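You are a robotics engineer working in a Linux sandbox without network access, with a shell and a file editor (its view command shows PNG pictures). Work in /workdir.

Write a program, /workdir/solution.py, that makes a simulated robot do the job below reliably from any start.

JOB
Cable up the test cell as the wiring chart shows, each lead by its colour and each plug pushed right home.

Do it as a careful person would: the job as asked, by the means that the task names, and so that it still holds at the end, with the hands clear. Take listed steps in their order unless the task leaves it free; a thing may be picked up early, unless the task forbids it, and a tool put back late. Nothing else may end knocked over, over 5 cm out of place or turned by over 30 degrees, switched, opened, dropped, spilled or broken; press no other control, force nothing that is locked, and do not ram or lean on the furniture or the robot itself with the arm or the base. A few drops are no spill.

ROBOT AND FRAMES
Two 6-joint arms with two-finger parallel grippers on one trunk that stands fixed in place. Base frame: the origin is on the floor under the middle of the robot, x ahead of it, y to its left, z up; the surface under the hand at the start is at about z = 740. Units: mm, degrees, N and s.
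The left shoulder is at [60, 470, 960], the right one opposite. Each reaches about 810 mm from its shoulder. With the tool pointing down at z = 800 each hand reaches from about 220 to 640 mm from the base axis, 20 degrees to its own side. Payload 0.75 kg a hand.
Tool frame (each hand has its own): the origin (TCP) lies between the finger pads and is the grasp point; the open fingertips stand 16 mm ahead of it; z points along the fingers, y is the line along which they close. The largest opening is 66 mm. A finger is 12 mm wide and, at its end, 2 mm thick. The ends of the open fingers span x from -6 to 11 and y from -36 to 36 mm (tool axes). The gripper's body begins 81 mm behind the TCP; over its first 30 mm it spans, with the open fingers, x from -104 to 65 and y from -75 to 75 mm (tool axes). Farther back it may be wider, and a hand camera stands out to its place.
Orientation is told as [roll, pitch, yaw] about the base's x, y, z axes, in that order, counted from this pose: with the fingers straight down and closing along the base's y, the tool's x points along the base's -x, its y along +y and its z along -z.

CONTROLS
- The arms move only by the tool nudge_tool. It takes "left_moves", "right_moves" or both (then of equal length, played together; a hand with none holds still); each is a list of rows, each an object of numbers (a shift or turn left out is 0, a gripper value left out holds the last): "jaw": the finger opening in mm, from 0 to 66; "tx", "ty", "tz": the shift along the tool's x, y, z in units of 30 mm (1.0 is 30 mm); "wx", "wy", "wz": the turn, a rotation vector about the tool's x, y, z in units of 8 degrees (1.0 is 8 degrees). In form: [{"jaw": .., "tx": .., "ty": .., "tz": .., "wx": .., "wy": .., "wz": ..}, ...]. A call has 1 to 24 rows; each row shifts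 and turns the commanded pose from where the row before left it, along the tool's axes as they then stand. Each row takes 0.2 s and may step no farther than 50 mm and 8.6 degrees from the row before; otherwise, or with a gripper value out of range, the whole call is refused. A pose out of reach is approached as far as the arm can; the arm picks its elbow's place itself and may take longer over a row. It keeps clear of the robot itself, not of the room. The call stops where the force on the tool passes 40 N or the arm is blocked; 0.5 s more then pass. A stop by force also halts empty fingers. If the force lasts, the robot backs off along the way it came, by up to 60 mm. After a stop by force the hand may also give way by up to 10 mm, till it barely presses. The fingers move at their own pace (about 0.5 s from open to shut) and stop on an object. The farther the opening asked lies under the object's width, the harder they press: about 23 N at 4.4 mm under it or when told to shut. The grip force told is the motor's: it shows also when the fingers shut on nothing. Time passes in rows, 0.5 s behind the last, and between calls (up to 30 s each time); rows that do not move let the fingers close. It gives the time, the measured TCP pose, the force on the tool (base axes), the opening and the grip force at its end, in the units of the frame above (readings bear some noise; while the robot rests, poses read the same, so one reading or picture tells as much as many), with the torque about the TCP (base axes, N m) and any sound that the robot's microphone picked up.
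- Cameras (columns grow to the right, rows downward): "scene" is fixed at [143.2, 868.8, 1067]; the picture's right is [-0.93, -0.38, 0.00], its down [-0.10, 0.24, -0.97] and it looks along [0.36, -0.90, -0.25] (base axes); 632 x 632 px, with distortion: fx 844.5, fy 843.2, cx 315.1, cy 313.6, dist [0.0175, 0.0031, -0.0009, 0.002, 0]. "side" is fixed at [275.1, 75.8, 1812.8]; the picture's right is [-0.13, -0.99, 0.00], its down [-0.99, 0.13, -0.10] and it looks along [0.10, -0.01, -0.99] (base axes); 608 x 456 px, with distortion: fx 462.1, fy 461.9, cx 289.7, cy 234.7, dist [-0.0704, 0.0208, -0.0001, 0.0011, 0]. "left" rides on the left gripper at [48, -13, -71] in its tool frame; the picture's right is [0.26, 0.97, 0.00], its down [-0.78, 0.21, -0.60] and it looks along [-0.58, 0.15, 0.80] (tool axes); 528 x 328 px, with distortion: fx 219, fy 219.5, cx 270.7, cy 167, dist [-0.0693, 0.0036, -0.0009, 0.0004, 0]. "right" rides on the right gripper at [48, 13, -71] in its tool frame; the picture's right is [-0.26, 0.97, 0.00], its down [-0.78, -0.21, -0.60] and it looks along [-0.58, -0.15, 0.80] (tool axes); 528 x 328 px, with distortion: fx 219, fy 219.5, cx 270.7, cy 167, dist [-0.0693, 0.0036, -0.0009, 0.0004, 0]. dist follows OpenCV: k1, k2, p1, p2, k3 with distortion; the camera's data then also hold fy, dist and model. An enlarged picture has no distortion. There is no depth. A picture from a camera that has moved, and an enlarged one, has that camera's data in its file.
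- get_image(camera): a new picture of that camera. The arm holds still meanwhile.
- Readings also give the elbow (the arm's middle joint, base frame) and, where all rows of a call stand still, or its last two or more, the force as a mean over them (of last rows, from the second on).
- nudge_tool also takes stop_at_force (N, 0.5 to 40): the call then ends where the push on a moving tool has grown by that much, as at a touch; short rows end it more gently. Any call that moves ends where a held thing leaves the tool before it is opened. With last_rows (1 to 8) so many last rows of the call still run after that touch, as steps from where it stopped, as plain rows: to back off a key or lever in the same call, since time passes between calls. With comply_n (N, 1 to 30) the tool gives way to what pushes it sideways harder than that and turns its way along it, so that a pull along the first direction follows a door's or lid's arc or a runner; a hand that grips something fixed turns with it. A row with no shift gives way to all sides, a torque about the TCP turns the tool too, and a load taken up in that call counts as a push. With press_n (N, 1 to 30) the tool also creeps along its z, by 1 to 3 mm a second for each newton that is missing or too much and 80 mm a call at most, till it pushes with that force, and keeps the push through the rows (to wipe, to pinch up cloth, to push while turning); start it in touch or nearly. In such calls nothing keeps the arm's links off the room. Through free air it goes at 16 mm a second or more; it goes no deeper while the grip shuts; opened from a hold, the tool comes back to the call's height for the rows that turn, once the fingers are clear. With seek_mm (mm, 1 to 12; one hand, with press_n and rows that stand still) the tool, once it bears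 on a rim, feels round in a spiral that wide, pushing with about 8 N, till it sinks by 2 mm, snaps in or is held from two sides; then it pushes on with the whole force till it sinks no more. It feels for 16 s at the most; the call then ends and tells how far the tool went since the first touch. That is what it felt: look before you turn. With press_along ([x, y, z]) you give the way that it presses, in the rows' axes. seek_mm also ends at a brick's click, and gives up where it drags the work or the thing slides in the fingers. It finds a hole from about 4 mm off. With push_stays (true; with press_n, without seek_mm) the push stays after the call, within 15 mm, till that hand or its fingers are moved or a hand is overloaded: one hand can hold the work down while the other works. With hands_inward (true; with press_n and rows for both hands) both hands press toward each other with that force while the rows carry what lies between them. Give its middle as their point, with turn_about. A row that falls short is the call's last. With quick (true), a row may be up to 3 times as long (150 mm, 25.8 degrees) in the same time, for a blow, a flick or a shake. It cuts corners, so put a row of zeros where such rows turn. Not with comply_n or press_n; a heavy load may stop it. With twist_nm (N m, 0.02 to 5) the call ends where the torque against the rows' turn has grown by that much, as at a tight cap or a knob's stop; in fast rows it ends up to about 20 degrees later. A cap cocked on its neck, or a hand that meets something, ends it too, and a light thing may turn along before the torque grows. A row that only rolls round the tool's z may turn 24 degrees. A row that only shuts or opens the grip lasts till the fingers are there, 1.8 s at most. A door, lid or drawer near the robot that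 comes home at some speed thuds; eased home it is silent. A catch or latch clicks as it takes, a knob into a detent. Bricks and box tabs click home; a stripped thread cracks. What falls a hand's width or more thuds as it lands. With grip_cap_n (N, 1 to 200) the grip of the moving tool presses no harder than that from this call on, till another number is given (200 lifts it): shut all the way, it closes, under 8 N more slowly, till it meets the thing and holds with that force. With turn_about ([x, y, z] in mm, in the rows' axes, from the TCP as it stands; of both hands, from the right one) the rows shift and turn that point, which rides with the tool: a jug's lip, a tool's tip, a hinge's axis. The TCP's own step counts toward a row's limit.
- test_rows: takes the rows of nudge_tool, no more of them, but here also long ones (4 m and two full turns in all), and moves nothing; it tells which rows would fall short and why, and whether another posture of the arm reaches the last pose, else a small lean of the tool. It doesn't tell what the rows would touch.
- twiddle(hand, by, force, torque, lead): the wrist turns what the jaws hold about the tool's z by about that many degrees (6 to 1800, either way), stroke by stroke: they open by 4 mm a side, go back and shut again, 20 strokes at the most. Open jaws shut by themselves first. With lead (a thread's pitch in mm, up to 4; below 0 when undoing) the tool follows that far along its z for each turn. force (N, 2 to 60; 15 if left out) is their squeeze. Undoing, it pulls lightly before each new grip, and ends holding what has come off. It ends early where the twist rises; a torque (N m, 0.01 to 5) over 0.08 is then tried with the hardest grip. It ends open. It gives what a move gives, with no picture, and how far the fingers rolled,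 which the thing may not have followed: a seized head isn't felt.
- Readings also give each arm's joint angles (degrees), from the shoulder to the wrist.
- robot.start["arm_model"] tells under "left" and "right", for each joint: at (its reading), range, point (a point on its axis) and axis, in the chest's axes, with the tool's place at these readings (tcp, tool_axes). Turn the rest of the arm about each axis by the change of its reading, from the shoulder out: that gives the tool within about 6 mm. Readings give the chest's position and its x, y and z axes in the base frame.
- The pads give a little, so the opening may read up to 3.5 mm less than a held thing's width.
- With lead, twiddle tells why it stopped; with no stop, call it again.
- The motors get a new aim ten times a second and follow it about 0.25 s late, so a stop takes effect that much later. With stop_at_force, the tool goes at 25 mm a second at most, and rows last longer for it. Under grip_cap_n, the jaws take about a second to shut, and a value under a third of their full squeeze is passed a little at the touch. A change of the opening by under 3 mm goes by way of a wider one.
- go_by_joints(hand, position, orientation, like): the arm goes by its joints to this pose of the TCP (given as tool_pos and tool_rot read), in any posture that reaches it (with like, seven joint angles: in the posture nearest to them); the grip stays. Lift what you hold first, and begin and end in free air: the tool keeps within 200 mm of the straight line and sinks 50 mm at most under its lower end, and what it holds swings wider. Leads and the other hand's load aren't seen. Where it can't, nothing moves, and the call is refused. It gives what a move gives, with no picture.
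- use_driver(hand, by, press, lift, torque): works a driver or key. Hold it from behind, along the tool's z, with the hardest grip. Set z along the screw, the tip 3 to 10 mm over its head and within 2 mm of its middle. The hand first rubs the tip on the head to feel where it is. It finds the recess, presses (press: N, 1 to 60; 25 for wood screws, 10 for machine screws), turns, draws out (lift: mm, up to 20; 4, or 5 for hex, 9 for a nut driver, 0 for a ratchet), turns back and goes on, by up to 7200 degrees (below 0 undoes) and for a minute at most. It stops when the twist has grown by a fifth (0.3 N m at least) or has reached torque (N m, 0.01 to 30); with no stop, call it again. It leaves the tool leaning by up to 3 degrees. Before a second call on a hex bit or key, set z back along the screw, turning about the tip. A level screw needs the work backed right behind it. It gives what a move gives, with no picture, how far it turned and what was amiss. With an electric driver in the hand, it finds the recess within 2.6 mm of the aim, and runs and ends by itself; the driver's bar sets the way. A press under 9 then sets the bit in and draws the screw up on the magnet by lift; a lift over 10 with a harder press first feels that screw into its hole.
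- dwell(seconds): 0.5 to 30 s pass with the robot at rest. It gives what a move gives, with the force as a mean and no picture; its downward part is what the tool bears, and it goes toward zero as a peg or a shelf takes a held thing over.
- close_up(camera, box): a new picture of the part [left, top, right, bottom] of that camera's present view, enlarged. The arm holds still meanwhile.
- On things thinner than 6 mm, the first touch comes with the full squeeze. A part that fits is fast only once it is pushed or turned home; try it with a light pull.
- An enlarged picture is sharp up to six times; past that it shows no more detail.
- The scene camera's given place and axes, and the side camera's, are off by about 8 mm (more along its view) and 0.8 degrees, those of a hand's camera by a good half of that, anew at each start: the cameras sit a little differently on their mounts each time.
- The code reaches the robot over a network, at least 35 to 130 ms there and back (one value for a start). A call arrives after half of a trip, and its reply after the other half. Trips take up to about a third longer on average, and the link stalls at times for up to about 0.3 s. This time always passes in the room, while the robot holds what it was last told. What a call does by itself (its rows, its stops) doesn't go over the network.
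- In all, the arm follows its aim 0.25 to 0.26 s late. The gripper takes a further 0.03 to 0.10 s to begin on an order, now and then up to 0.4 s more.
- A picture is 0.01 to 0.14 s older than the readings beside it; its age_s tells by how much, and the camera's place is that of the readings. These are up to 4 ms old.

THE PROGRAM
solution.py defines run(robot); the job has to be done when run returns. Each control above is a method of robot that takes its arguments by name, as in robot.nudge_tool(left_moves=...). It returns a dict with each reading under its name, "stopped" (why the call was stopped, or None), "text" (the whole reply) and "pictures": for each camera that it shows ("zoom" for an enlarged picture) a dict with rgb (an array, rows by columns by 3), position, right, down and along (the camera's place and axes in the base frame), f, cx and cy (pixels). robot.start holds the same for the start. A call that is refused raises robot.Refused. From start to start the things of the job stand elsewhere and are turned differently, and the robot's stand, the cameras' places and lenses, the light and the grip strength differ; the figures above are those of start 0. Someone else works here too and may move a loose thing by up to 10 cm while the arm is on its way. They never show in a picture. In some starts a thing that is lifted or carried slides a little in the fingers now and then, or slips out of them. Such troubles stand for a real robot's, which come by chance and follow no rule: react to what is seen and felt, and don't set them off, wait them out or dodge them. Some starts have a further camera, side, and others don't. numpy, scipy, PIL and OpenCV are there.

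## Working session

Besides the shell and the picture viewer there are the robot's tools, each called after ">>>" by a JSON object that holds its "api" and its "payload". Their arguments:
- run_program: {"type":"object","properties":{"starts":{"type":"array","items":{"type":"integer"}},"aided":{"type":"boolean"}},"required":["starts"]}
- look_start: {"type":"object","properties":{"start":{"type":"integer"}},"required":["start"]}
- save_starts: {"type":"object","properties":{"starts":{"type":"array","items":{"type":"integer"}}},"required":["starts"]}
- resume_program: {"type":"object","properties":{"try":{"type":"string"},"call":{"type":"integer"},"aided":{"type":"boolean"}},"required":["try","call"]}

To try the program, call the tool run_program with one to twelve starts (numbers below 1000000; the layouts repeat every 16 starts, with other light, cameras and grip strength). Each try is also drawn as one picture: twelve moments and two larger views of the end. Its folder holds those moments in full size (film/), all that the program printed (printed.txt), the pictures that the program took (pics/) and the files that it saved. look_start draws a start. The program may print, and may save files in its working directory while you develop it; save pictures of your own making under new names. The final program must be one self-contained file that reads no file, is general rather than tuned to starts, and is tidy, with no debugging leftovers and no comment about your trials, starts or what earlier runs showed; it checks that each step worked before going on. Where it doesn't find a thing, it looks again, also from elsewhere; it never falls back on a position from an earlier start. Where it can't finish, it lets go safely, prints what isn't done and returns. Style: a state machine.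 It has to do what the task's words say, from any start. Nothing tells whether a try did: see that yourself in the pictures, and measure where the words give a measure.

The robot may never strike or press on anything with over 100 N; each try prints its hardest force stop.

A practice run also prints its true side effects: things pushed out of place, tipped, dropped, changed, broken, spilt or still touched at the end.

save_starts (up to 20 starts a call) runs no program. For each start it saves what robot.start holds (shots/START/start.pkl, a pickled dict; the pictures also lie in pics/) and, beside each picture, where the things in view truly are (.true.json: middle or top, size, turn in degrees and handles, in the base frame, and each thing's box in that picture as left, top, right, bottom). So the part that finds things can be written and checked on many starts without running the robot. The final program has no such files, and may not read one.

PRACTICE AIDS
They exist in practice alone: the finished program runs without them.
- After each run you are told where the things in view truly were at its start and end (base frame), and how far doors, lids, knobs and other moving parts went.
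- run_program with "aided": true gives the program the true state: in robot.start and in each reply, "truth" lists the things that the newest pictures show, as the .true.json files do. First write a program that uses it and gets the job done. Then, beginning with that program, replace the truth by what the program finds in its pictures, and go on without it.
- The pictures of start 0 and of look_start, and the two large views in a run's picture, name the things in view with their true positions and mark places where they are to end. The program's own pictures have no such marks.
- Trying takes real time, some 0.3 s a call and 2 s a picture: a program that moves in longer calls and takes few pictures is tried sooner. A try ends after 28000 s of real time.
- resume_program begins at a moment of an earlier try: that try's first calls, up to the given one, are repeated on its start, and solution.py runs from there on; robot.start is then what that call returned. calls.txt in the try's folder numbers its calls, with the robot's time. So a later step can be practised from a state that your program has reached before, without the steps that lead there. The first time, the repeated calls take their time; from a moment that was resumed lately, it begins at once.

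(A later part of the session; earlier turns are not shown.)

```bash
cd /workdir && ls && wc -l p_*.py dbg.py && cat p_job.py
```

```text
_res.py
an1.py
an2.py
an3.py
an4.py
an5.py
an6.py
ba.py
base.py
cmap.py
dbg.py
dev.py
exp1.py
exp2.py
exp_lib.py
faces1.py
faces2.py
faces3.py
faces4.py
faces5.py
faces6.py
faceviews.pkl
find1.py
fing1.py
fing2.py
fing3.py
fmodels.pkl
fposes.pkl
layouts.pkl
mk.sh
mont.py
order1.py
p_cell.py
p_face.py
p_geom.py
p_hand.py
p_hand_old.py
p_job.py
p_job_020.py
p_job_old.py
p_plug.py
p_plug_old.py
pics
plugs1.py
pr1.py
pr2.py
pr_lib.py
probe.py
probe_a.py
probe_lib.py
pushes.py
q1.py
reach1.py
reach2.py
reach3.py
reach4.py
res.py
runs
shots
showp.py
solution.py
start0
stiff1.py
stiff2.py
t1.py
t2.py
t3.py
tips1.py
tr.sh
v
z1.py
    54 p_cell.py
   168 p_face.py
   131 p_geom.py
   283 p_hand.py
   180 p_hand_old.py
   560 p_job.py
   430 p_job_020.py
   355 p_job_old.py
   270 p_plug.py
   148 p_plug_old.py
   104 dbg.py
  2683 total

# ---------------------------------------------------------------------------------------------
# The job, as a state machine: each state does one step, checks it and gives the next state
# ---------------------------------------------------------------------------------------------

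FINGERTIPS = pose((3.5, 0, 16))  # the middle of the fingers' ends, in the tool's frame
GRIPPER_CORNERS = box_corners([-104, 65], [-30, 30], [-81])
OPENINGS = [(13, 4.5), (7, 7.0), (20, 6.0)]  # opening beyond the plug's width, fingertips' height over the table
AIMS = [(0, 0)] * 3 + [(1.2, 0), (0, 1.2), (-1.2, 0), (0, -1.2), (0, 0)]  # off the socket's middle, push by push
MAX_TRIES = 8  # for a socket
MAX_STRAIN = 12

# How the fingers take a plug: tilted toward its nose, swivelled about the upright, leaning aside; the tips' height.
Grip = namedtuple("Grip", "tilt swivel lean height")


def grasp_on(plug, T, grip):
    """The tool's pose for taking a plug that lies at T. It follows some of the plug's pitch and none of its roll."""
    middle = T @ pose((plug.GRIP, 0, 0))
    pitch = np.clip(-np.degrees(np.arcsin(middle[2, 0])), -7, 7)
    tips = levelled(middle) @ pose(turn=(0, pitch, 0)) @ pose((0, 0, grip.height - plug.height / 2), (grip.lean, 0, 0))
    return tips @ tool_pose((0, 0, 0), grip.tilt, grip.swivel) @ inverse(FINGERTIPS)


class Job:
    def __init__(self, robot):
        self.robot = robot
        self.hands = {side: Hand(robot, side) for side in ("left", "right")}
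        self.hand = self.hands["left"]
        self.home = set()  # the sockets whose plug is home
        self.inspected = set()
        self.tries = Counter()  # by socket
        self.loose = {lead: [] for lead in WIRING}  # the poses of the plugs on the table, in the row's frame
        self.unseen = set(WIRING)  # the leads whose plugs have to be looked for
        self.lead = self.plug = self.socket = self.grip = None
        self.front = None  # the pose of the socket's device, as last seen
        self.lying = None  # the pose of the plug to be taken
        self.held = None  # its pose in the tool's frame
        self.room = 0  # how much wider than the plug the fingers open
        self.pushes = 0

    def run(self):
        state, refusals = self.choose, 0
        while state:
            try:
                state = state()
            except self.robot.Refused as refusal:
                print(f"The robot refused a call: {refusal}")
                refusals += 1
                state = self.report if refusals > 5 else self.put_down if self.holding() else self.choose

    # -- Places -------------------------------------------------------------------------------

    @property
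    def row(self):
        """The frame of the row of devices: the controller's front."""
        return self.hand.fronts["controller"]

    def in_row(self, T):
        return (inverse(self.row) @ T)[:3, 3]

    def along_row(self, lead, socket):
        """The y of a socket in the row's frame."""
        fronts, (device, name) = self.hands[lead.side].fronts, socket
        return carry(inverse(fronts["controller"]) @ fronts[device], (0, FRONTS[device].sockets[name][0], 0))[1]

    def path_from(self, lead, socket):
        return cable_path(*(self.along_row(lead, end) for end in sorted(lead.sockets, key=lambda end: end != socket)))

    def open_sockets(self, lead):
        return [socket for socket in lead.sockets if socket not in self.home]

    @property
    def helping(self):
        """Whether the hand is only moving a plug into the other hand's reach."""
        return self.hand.side != self.lead.side

    @property
    def mouth(self):
        """The pose of the socket, which is also that of a plug that is home in it."""
        device, name = self.socket
        return self.front @ pose((0, FRONTS[device].sockets[name][0], 0))

    @property
    def tip(self):
        """The tip of the held plug, in the tool's frame."""
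        return carry(self.held, (self.plug.nose_length, 0, 0))

    @property
    def depth(self):
        """How far that tip is inside the socket."""
        return carry(inverse(self.mouth) @ self.hand.tool, self.tip)[0]

    def before_socket(self, distance, aside=0, above=0):
        """The tool's pose that holds the plug's tip so far before the socket, in line with it."""
        y, z = np.add(AIMS[self.pushes], (aside, above))
        return self.mouth @ pose((-distance - self.plug.nose_length, y, z)) @ inverse(self.held)

    def free_spot(self, y):
        """A pose on the table near that y of the row, clear of the other plugs and cables."""
        taken = [self.plug.spine(T, 100) for plugs in self.loose.values() for T in plugs]
        taken += [self.path_from(lead, socket) for lead in WIRING for socket in lead.sockets if socket in self.home]
        out = self.hands[self.lead.side].out
        spots = [pose((x, y + out * aside, TABLE + self.plug.height / 2 - SOCKET_LEVEL))
                 for x in (-75, -105) for aside in range(-20, 71, 10)]

        def merit(T):
            strain = self.hand.strain(grasp_on(self.plug, self.row @ T, Grip(22, 0, 0, 5)))
            return clearance(self.plug.spine(T), taken) - abs(T[1, 3] - y) / 5 - 2 * strain

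        return self.row @ max(spots, key=merit)

    def best_grip(self, height):
        """The grip that is easiest for the arm, both where the plug lies and where it goes; None if out of reach."""
        hand, plug, options = self.hand, self.plug, []
        destination = self.free_spot(0) if self.helping else self.mouth
        for tilt in (8, 15, 22, 29):
            there = max(hand.strain(grasp_on(plug, destination @ pose((x, 0, 0)), Grip(tilt, 0, 0, height)))
                        for x in (-45, 3))
            for swivel in (0, -12, 12, -24, 24):
                for lean in (0, -8, 8):
                    grip = Grip(tilt, swivel, lean, height + abs(lean) / 6)
                    T = grasp_on(plug, self.lying, grip)
                    here = hand.strain(T)
                    x, _, z = carry(inverse(self.row) @ T, GRIPPER_CORNERS).T
                    if here < MAX_STRAIN and ((x < -15) | (z > TALLEST + 3)).all():
                        options.append((0.6 * here + there + (abs(tilt - 22) + abs(swivel) + 1.3 * abs(lean)) / 3, grip))
        return min(options)[1] if options else None

    # -- Moves --------------------------------------------------------------------------------

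    def travel(self, target, jaw=None):
        """Go to a pose with the empty hand, at a height that clears the leads."""
        hand = self.hand
        if hand.tool[2, 3] < SOCKET_LEVEL + 35:
            hand.step(raised(hand.tool, SOCKET_LEVEL + 55 - hand.tool[2, 3]), 20)
        return hand.go(target, 10, 35, jaw)

    def park(self):
        hand = self.hand
        if hand.tool[2, 3] < SOCKET_LEVEL + 140:
            self.travel(shifted(hand.tool, (min(400 - hand.tool[0, 3], 0), 0, SOCKET_LEVEL + 160 - hand.tool[2, 3])))
        hand.swing(tool_pose((330, hand.out * 330, 1000), 0, 0))

    def take_up(self, lead, side, socket=None):
        """Turn to a lead with that hand; the other one makes room."""
        for self.hand in self.hands.values():
            if self.hand.side != side and (self.hand.out * self.hand.tool[1, 3] < 300 or self.hand.tool[2, 3] < 950):
                self.park()
        self.hand, self.lead, self.plug, self.socket = self.hands[side], lead, PLUGS[lead.colour], socket
        self.held, self.pushes = None, 0
        if socket:
            fronts = self.hands[lead.side].fronts
            self.front = self.row @ inverse(fronts["controller"]) @ fronts[socket[0]]

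    def trouble(self, what, state):
        print(f"{self.lead.colour} lead: {what}")
        return state

    def search_failed(self, what):
        self.tries.update(self.open_sockets(self.lead))
        return self.trouble(what, self.choose)

    # -- Looks --------------------------------------------------------------------------------

    def holding(self):
        return self.held is not None and self.plug.width - 4 < self.hand.gap < self.plug.width + 3

    def hiders(self, picture, T):
        """What may hide parts of the plug at T: the fingers, the other leads and the socket's device."""
        device = Solid(carry(self.mouth, box_corners([0, 40], [-25, 25], [-25, 25])))
        return self.hand.hiders + [OtherLeads(picture, self.plug.colour, T), device]

    def see_front(self, device, guess, slack):
        """Look at a whole front that lies within slack mm of the guess; its pose, or None."""
        front = FRONTS[device]
        picture = self.hand.look(carry(guess, front.outline()), slack)
        guess, _ = front.search(picture, guess, (slack, slack, slack), (-5, 0, 5))
        seen, marks = front.refine(picture, guess, (10, 10, 10, 5, 5, 8), (5, 3, 2, 1, 0.7), self.hand.hiders)
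        return seen if len(marks) > 0.4 * len(front.marks) else None

    def see_socket(self, slack):
        """Correct the pose of the socket's front by what shows of it between the fingers."""
        hand, (device, name) = self.hand, self.socket
        width = 32 if slack > 3 else 14
        picture = hand.look(carry(self.mouth, box_corners([0], [-width, width], [-width, 30])), slack)
        slacks = [s for s in (10, 7, 4, 2, 1, 0.7) if s <= slack]
        spread = (slack / 2,) * 3 + (0.2 * slack,) * 3
        hiders = hand.hiders + self.plug.at(hand.tool @ self.held if self.holding() else self.mouth)
        seen, marks = FRONTS[device].refine(picture, self.front, spread, slacks, hiders, FRONTS[device].sockets[name][0])
        if len(marks) >= 3:
            self.front = seen
        return len(marks) >= 3

    def see_held(self):
        """Measure how the plug sits in the fingers, where it may have slid or turned. False if it sits badly."""
        hand, plug = self.hand, self.plug
        T, pivot = hand.tool @ self.held, pose((plug.GRIP, 0, 0))
        picture = hand.look(carry(T, plug.corners()), 9)
        guesses = [T @ pivot @ pose((slide, 0, lift), (0, turn, 0)) @ inverse(pivot) for slide, lift, turn in (
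            (0, 0, 0), (5, 0, 0), (-5, 0, 0), (0, 0, 14), (0, 0, -14), (0, -4, 0), (0, 4, 0), (10, 0, 0), (-10, 0, 0))]
        seen, share = plug.best_fit(picture, guesses, (4, 0.5, 4, 8 if plug.round else 3, 8, 1.5), self.hiders(picture, T))
        if share < 0.72:
            return False
        self.held = inverse(hand.tool) @ seen
        if plug.round:
            self.held = rolled(self.held, np.degrees(np.arctan2(self.held[1, 2], self.held[1, 1])))
        x, _, z = (inverse(self.held) @ FINGERTIPS)[:3, 3]
        return -28 < x < -8 and z < 4 and 0 < np.degrees(np.arcsin(self.held[2, 0])) < 42

    def see_lying(self, reach):
        """Measure the plug on the table, which lies within reach mm of where it was last seen."""
        plug, last = self.plug, self.lying
        picture = self.hand.look(carry(last, plug.corners()), reach)

        def doubt(sighting):
            change = twist_of(inverse(levelled(last)) @ sighting[0])
            return np.linalg.norm(change[:2]) / 200 + abs(change[5]) / 600 - sighting[1]

        def guesses():
            if reach < 20:
                yield last
            sightings = plug.sightings(picture, levelled(last), (-45 - reach, 10 + reach), (-20 - reach, 20 + reach))
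            yield from (T for T, _ in sorted(sightings, key=doubt)[:2])

        seen, share = plug.best_fit(picture, guesses(), (6, 6, 4, 10 if plug.round else 4, 3, 8), self.hiders(picture, last),
                                    lambda T: rolled(levelled(T), roll_of(T) * plug.round))
        if share > 0.74:
            self.lying = seen
        return share > 0.74

    # -- States -------------------------------------------------------------------------------

    def choose(self):
        """Take up next the plug whose cable will then lie clearest of the plugs that are still loose."""
        leads = [lead for lead in WIRING if any(self.tries[socket] < MAX_TRIES for socket in self.open_sockets(lead))]
        if not leads:
            return self.inspect
        for lead in sorted(leads, key=lambda lead: lead.side != self.hand.side):
            if lead in self.unseen:
                self.take_up(lead, lead.side)
                return self.find if all(device in self.hand.fronts for device, _ in lead.sockets) else self.survey

        options = []
        for lead in leads:
            # The inner plug goes to the controller, the outer one to the device.
            plugs = sorted(self.loose[lead], key=lambda T: self.hands[lead.side].out * T[1, 3])
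            sockets = self.open_sockets(lead)
            if len(plugs) == 1:
                sockets.sort(key=lambda socket: abs(self.along_row(lead, socket) - plugs[0][1, 3]))
            for T, socket in zip(plugs, sockets):
                others = [self.plug.spine(other) for plugs in self.loose.values() for other in plugs if other is not T]
                merit = clearance(self.path_from(lead, socket), others) - 8 * self.tries[socket]
                if self.tries[socket] < MAX_TRIES:
                    options.append((merit + 4 * (lead.side == self.hand.side), lead, socket, T))
        if not options:
            self.unseen.update(leads)
            self.tries.update(socket for lead in leads for socket in self.open_sockets(lead))
            return self.choose
        _, lead, socket, T = max(options, key=lambda option: option[0])
        self.take_up(lead, lead.side, socket)
        self.tries[socket] += 1
        self.loose[lead] = [other for other in self.loose[lead] if other is not T]
        self.unseen.add(lead)
        self.lying = self.row @ T
        return self.approach

    def survey(self):
        """Find the fingertips and the fronts of this hand's devices, and from them the arm's own error."""
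        hand = self.hand
        for y in (200, 260, 140):
            hand.swing(tool_pose((330, hand.out * y, 910), 0, 0))
            hand.set_jaw(66)
            if hand.find_fingertips():
                break
        else:
            return self.search_failed("the camera does not show the fingertips")
        sightings, rough = [], {}

        def record(device, guess, slack):
            seen = self.see_front(device, guess, slack)
            if seen is not None:
                sightings.append((device, hand.read, inverse(hand.tool) @ seen))
                rough.update(hand.calibrate(sightings))
            return seen is not None

        for x, y in ((310, 40), (270, -30), (350, 120)):
            self.travel(tool_pose((x, hand.out * y, 890), 52, 0))
            ahead = pose((x + 225, 0, SOCKET_LEVEL))
            picture = hand.look(carry(ahead, box_corners([-60, 60], [-190, 190], [-40, 40])))
            guess, score = FRONTS["controller"].search(picture, ahead, (90, 130, 35), (-20, -10, 0, 10, 20))
            if score > 0.3 and record("controller", guess, 8):
                break
        else:
            return self.search_failed("the controller is not to be seen")

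        devices = [device for lead in WIRING if lead.side == hand.side for device, _ in lead.sockets[1:]]
        for y, back in ((260, 170), (190, 210), (340, 190)):
            missing = [device for device in devices if device not in rough]
            if missing:
                self.travel(rough["controller"] @ tool_pose((-back, hand.out * y, 135), 35, 0))
                picture = hand.look(carry(rough["controller"], box_corners([0], hand.out * np.array([120, 470]), [-45, 45])))
                for device in missing:
                    picture.pose = hand.tool @ hand.mount
                    beside = rough["controller"] @ pose((0, hand.out * 310, 0))
                    guess, score = FRONTS[device].search(picture, beside, (30, 160, 30), (-6, 0, 6))
                    if score > 0.4:
                        record(device, guess, 8)

        # The arm's error changes with its posture, so the last looks are taken in the posture for plugging in.
        early, near = len(sightings), set()
        for device in sorted(rough, key=lambda name: -hand.out * rough[name][1, 3]):
            middle, tilt = (hand.out * 55, 26) if device == "controller" else (0, 17)
            for back, up in ((135, 65), (90, 36)):
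                self.travel(rough[device] @ tool_pose((-back, middle, up), tilt + (back - 90) / 8, 0))
                if record(device, rough[device], 16):
                    near.add(device)
        if not all(device in near for device, _ in self.lead.sockets):
            return self.search_failed("one of its devices is not to be seen")
        hand.fronts.update(hand.calibrate(sightings[early:]))
        return self.find

    def find(self):
        """Look over the table for the lead's loose plugs."""
        hand, lead = self.hand, self.lead
        wanted, found = len(self.open_sockets(lead)), []
        x, y = -110, np.mean([self.along_row(lead, socket) for socket in lead.sockets])
        if self.loose[lead]:
            x, y = np.mean([T[:2, 3] for T in self.loose[lead]], 0)
        for back, aside in ((0, 0), (0, 1), (0, -1), (1, 0), (1, 1), (1, -1), (0, 2), (0, -2), (1, 2), (1, -2)):
            middle = np.array([np.clip(x, -150, -110) - 110 * back, y + hand.out * 130 * aside])
            middle[1] = hand.out * max(hand.out * middle[1], -40)
            view = self.row @ tool_pose((middle[0] - 70 + 30 * back, middle[1], 170), 20 - 7 * back, 0)
            if hand.out * middle[1] > 520 or hand.strain(view) > MAX_STRAIN:
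                continue
            self.travel(view, jaw=66)
            picture = hand.look(carry(self.row, box_corners(middle[0] + np.array([-100, 100]),
                                                            middle[1] + np.array([-170, 170]), [-35])))
            found += self.plug.sightings(picture, self.row, (middle[0] - 140, -8), (middle[1] - 260, middle[1] + 260))
            found.sort(key=lambda sighting: -sighting[1])
            found = [(T, score) for n, (T, score) in enumerate(found)
                     if all(np.linalg.norm(T[:2, 3] - other[:2, 3]) > 30 for other, _ in found[:n])]
            if sum(score > 1.0 for _, score in found) >= wanted:
                break
        self.loose[lead] = [inverse(self.row) @ T for T, _ in found[:wanted]]
        self.unseen.discard(lead)
        return self.choose if found else self.search_failed("no loose plug is to be seen")

    def approach(self):
        """Hover over the plug, measure it and choose the grip. A plug out of reach is left to the other hand."""
        hand, plug, variant = self.hand, self.plug, self.tries[self.socket] - 1
        self.grip = self.best_grip(OPENINGS[0][1])
        for _ in range(2):
            across = hand.out * self.in_row(self.lying)[1] < -20
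            if not self.helping and across and (self.grip is None or variant > 2):
                return self.hand_over
            if self.grip is None:
                break
            expected = self.lying
            self.travel(grasp_on(plug, self.lying, self.grip) @ pose((0, 0, -78)), jaw=50)
            if not self.see_lying(32):
                return self.trouble("the plug is not where it was seen", self.choose)
            # Beside another cable the fingers open less and stay higher.
            flanks = box_corners(plug.GRIP + np.arange(-8, 9, 4), np.outer((-1, 1), plug.width / 2 + np.arange(2, 14, 2)).flat,
                                 [4 - plug.height / 2])
            crowded = OtherLeads(hand.picture, plug.colour, self.lying).meets(None, carry(self.lying, flanks)).mean() > 0.08
            self.room, height = OPENINGS[(variant + crowded) % len(OPENINGS)]
            self.grip = self.best_grip(height)
            change = twist_of(inverse(levelled(expected)) @ levelled(self.lying))
            if self.grip and np.linalg.norm(change[:2]) < 20 and abs(change[5]) < 12:
                break
        return self.grasp if self.grip else self.trouble("the plug lies out of reach", self.choose)

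    def hand_over(self):
        """Call in the other hand for a plug that lies on its side."""
        T = inverse(self.row) @ self.lying
        other = next(hand for hand in self.hands.values() if hand is not self.hand)
        if not other.fronts:
            return self.trouble("the plug lies out of reach", self.choose)
        self.take_up(self.lead, other.side, self.socket)
        self.lying = self.row @ T
        return self.approach

    def grasp(self):
        """Come down on the plug, looking again on the way, and shut the fingers on it."""
        hand, plug, grip = self.hand, self.plug, self.grip

        def over_plug(height):
            return raised(grasp_on(plug, self.lying, grip), height)

        hand.go(over_plug(24), 4.0, 12, plug.width + self.room + abs(grip.swivel) / 4, 2)
        if not self.see_lying(14):
            return self.trouble("the plug is not where it was seen", self.choose)
        hand.go(over_plug(12), 2.5, 4, steps=2)
        hand.advance(over_plug(0), FINGERTIPS[:3, 3], np.array([0, 0, -1.0]))
        for correction in range(4):
            if not self.see_lying(10):
                return self.trouble("the plug is not between the fingers", self.choose)
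            miss = np.abs(twist_of(inverse(hand.tool) @ over_plug(0))[:3] / (2.5, 3.0, 1.8)).max()
            if miss < 1 or correction == 3:
                break
            hand.step(over_plug(0), 2)
        if miss > 2.2:
            return self.trouble("the fingers do not get down beside the plug", self.choose)
        # Shutting the fingers centres the plug and squares it to them.
        square = inverse(grasp_on(plug, np.eye(4), grip._replace(swivel=0, lean=0))) @ pose((plug.GRIP, 0, 0))
        middle = rolled(self.lying, -roll_of(self.lying)) @ pose((plug.GRIP, 0, 0))
        offset = twist_of(inverse(hand.tool @ square) @ middle) * (1, 0, 1, 0, 1, 0)
        self.held = square @ pose(offset[:3], offset[3:]) @ pose((-plug.GRIP, 0, 0))
        hand.set_jaw(0)
        if not self.holding():
            return self.trouble(f"the fingers shut to {hand.gap:.0f} mm, not on the plug alone", self.let_go)
        return self.push if np.linalg.norm((inverse(self.mouth) @ self.lying)[:3, 3]) < 14 else self.carry

    def carry(self):
        """Lift the plug and bring it before its socket, over the plugs that are in."""
        hand = self.hand
        end = self.before_socket(62)
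        far = abs((inverse(end) @ hand.tool)[1, 3]) > 45
        level = SOCKET_LEVEL + (40 if far else 20)
        lifted = raised(hand.tool, level - hand.tool[2, 3])
        ahead = self.in_row(lifted)[0] + (95 if far else 70)
        arrived = hand.step(shifted(lifted, -max(ahead, 0) * self.row[:3, 0]), 14)
        if arrived and self.holding() and not self.helping:
            arrived = hand.step(raised(end, level - end[2, 3]), 16)
        if not self.holding():
            return self.trouble("the plug slipped out", self.let_go)
        if not arrived:
            return self.trouble("the lead is held back", self.put_down)
        return self.put_down if self.helping else self.sight

    def sight(self):
        """From a hand's breadth before the socket, where it shows between the fingers, measure it and the plug."""
        hand = self.hand
        for aside, above, slack in ((9, 0, 7), (17, 5, 7), (2, -5, 10), (12, -8, 10)):
            hand.go(self.before_socket(45, -hand.out * aside, above), 5.0, 8)
            if not self.holding():
                return self.trouble("the plug slipped out", self.let_go)
            if not self.see_held():
                return self.trouble("the plug sits askew in the fingers", self.put_down)
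            if self.see_socket(slack):
                return self.align
        return self.trouble("the socket is not to be seen", self.put_down)

    def align(self):
        """Bring the plug's tip up to the socket in ever shorter steps, so that no joint has to turn back."""
        hand, way = self.hand, self.mouth[:3, 0]
        hand.step(self.before_socket(26), 4)
        self.see_socket(3)
        for distance in (14, 8, 3.5):
            hand.advance(self.before_socket(distance), self.tip, way)
            if not self.holding():
                return self.trouble("the plug slipped out", self.let_go)
            if distance == 14:
                if not self.see_held():
                    return self.trouble("the plug sits askew in the fingers", self.put_down)
                self.see_socket(2)
        return self.push

    def push(self):
        """Slide the plug in, and where it meets resistance push ever harder, straight along the socket, till it snaps."""
        hand, way, full = self.hand, self.mouth[:3, 0], self.plug.nose_length
        line, snaps, force = self.before_socket(0), hand.snaps, 0.0
        for _ in range(24):
            depth = self.depth
            if not hand.bear(shifted(line, (depth + 2) * way), self.tip, force * way, hand.ways) or hand.snaps > snaps:
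                break
            if self.depth < depth + 1.2:
                force += 3
            # A tip that has not got in is on the rim, and more force would not help.
            if force > (7 if self.depth < 1.2 else 13 if self.depth < 3.5 else 30) or self.depth > full + 4:
                break
        hand.bear(hand.tool, self.tip, 0 * way, 0)
        if hand.snaps > snaps or (self.depth > full - 2 and self.holding() and self.see_held() and self.depth > full - 2):
            return self.release
        return self.withdraw

    def withdraw(self):
        """Draw the plug back for another try."""
        hand = self.hand
        if self.holding():
            hand.step(shifted(hand.tool, -(self.depth + 15) * self.row[:3, 0]), 4)
        if not self.holding():
            return self.trouble("the plug slipped out", self.let_go)
        if self.pushes + 1 == len(AIMS):
            return self.trouble("the plug does not go in", self.put_down)
        self.pushes += 1
        return self.sight

    def release(self):
        """Let go of the plug in its socket and draw the fingers off upward."""
        hand = self.hand
        hand.set_jaw(self.plug.width + 18)
        self.held = None
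        hand.step(shifted(hand.tool, -10 * self.row[:3, 0] + (0, 0, 45)), 10)
        self.home.add(self.socket)
        self.inspected.discard(self.socket)
        return self.choose

    def put_down(self):
        """Lay the plug on a free spot of the table."""
        hand = self.hand
        spot = self.free_spot(0 if self.helping else self.in_row(hand.tool)[1]) @ inverse(self.held)
        for height, pace in ((45, 12), (3, 6)):
            if self.holding():
                hand.step(raised(spot, height), pace)
        return self.let_go

    def let_go(self):
        self.loose[self.lead].append(inverse(self.row) @ self.hand.tool @ self.held)
        self.hand.set_jaw(self.plug.width + 16)
        self.held = None
        return self.choose

    def inspect(self):
        """Turn to a plug that has not been looked at since it went in."""
        due = [(lead, socket) for lead in WIRING for socket in lead.sockets if socket in self.home - self.inspected]
        if not due:
            return self.finish
        lead, socket = min(due, key=lambda pair: (pair[0].side != self.hand.side, self.along_row(*pair)))
        self.take_up(lead, lead.side, socket)
        self.inspected.add(socket)
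        return self.check

    def check(self):
        """See that the plug's shoulder lies against its socket. If not, it is pushed again, or looked for."""
        hand, plug = self.hand, self.plug
        self.room, self.grip = OPENINGS[0][0], Grip(22, 0, 0, OPENINGS[0][1])
        for aside in (0, 15, -15):
            self.travel(grasp_on(plug, self.mouth, self.grip) @ pose((0, aside, -45)), jaw=60)
            if not self.see_socket(7):
                continue
            picture = hand.look(carry(self.mouth, plug.corners()), 12)
            self.lying, share = plug.best_fit(picture, [self.mouth @ pose((x, 0, 0)) for x in (0, -4, -8)],
                                              (4, 0.5, 0.5, 10 if plug.round else 2, 2, 1.5), self.hiders(picture, self.mouth))
            if share > 0.74:
                if (inverse(self.mouth) @ self.lying)[0, 3] > -2.2:
                    return self.inspect
                break
        else:
            self.home.discard(self.socket)
            return self.trouble("the plug is not in its socket", self.choose)
        self.home.discard(self.socket)
        self.tries[self.socket] += 1
        return self.trouble("the plug is not right home", self.grasp if self.tries[self.socket] <= MAX_TRIES else self.choose)

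    def finish(self):
        for self.hand in self.hands.values():
            self.park()
        return self.report

    def report(self):
        for lead in WIRING:
            for device, name in self.open_sockets(lead):
                print(f"Not done: the {lead.colour} lead is not home in socket {name} of the {device}.")
        return None


def run(robot):
    Job(robot).run()
```

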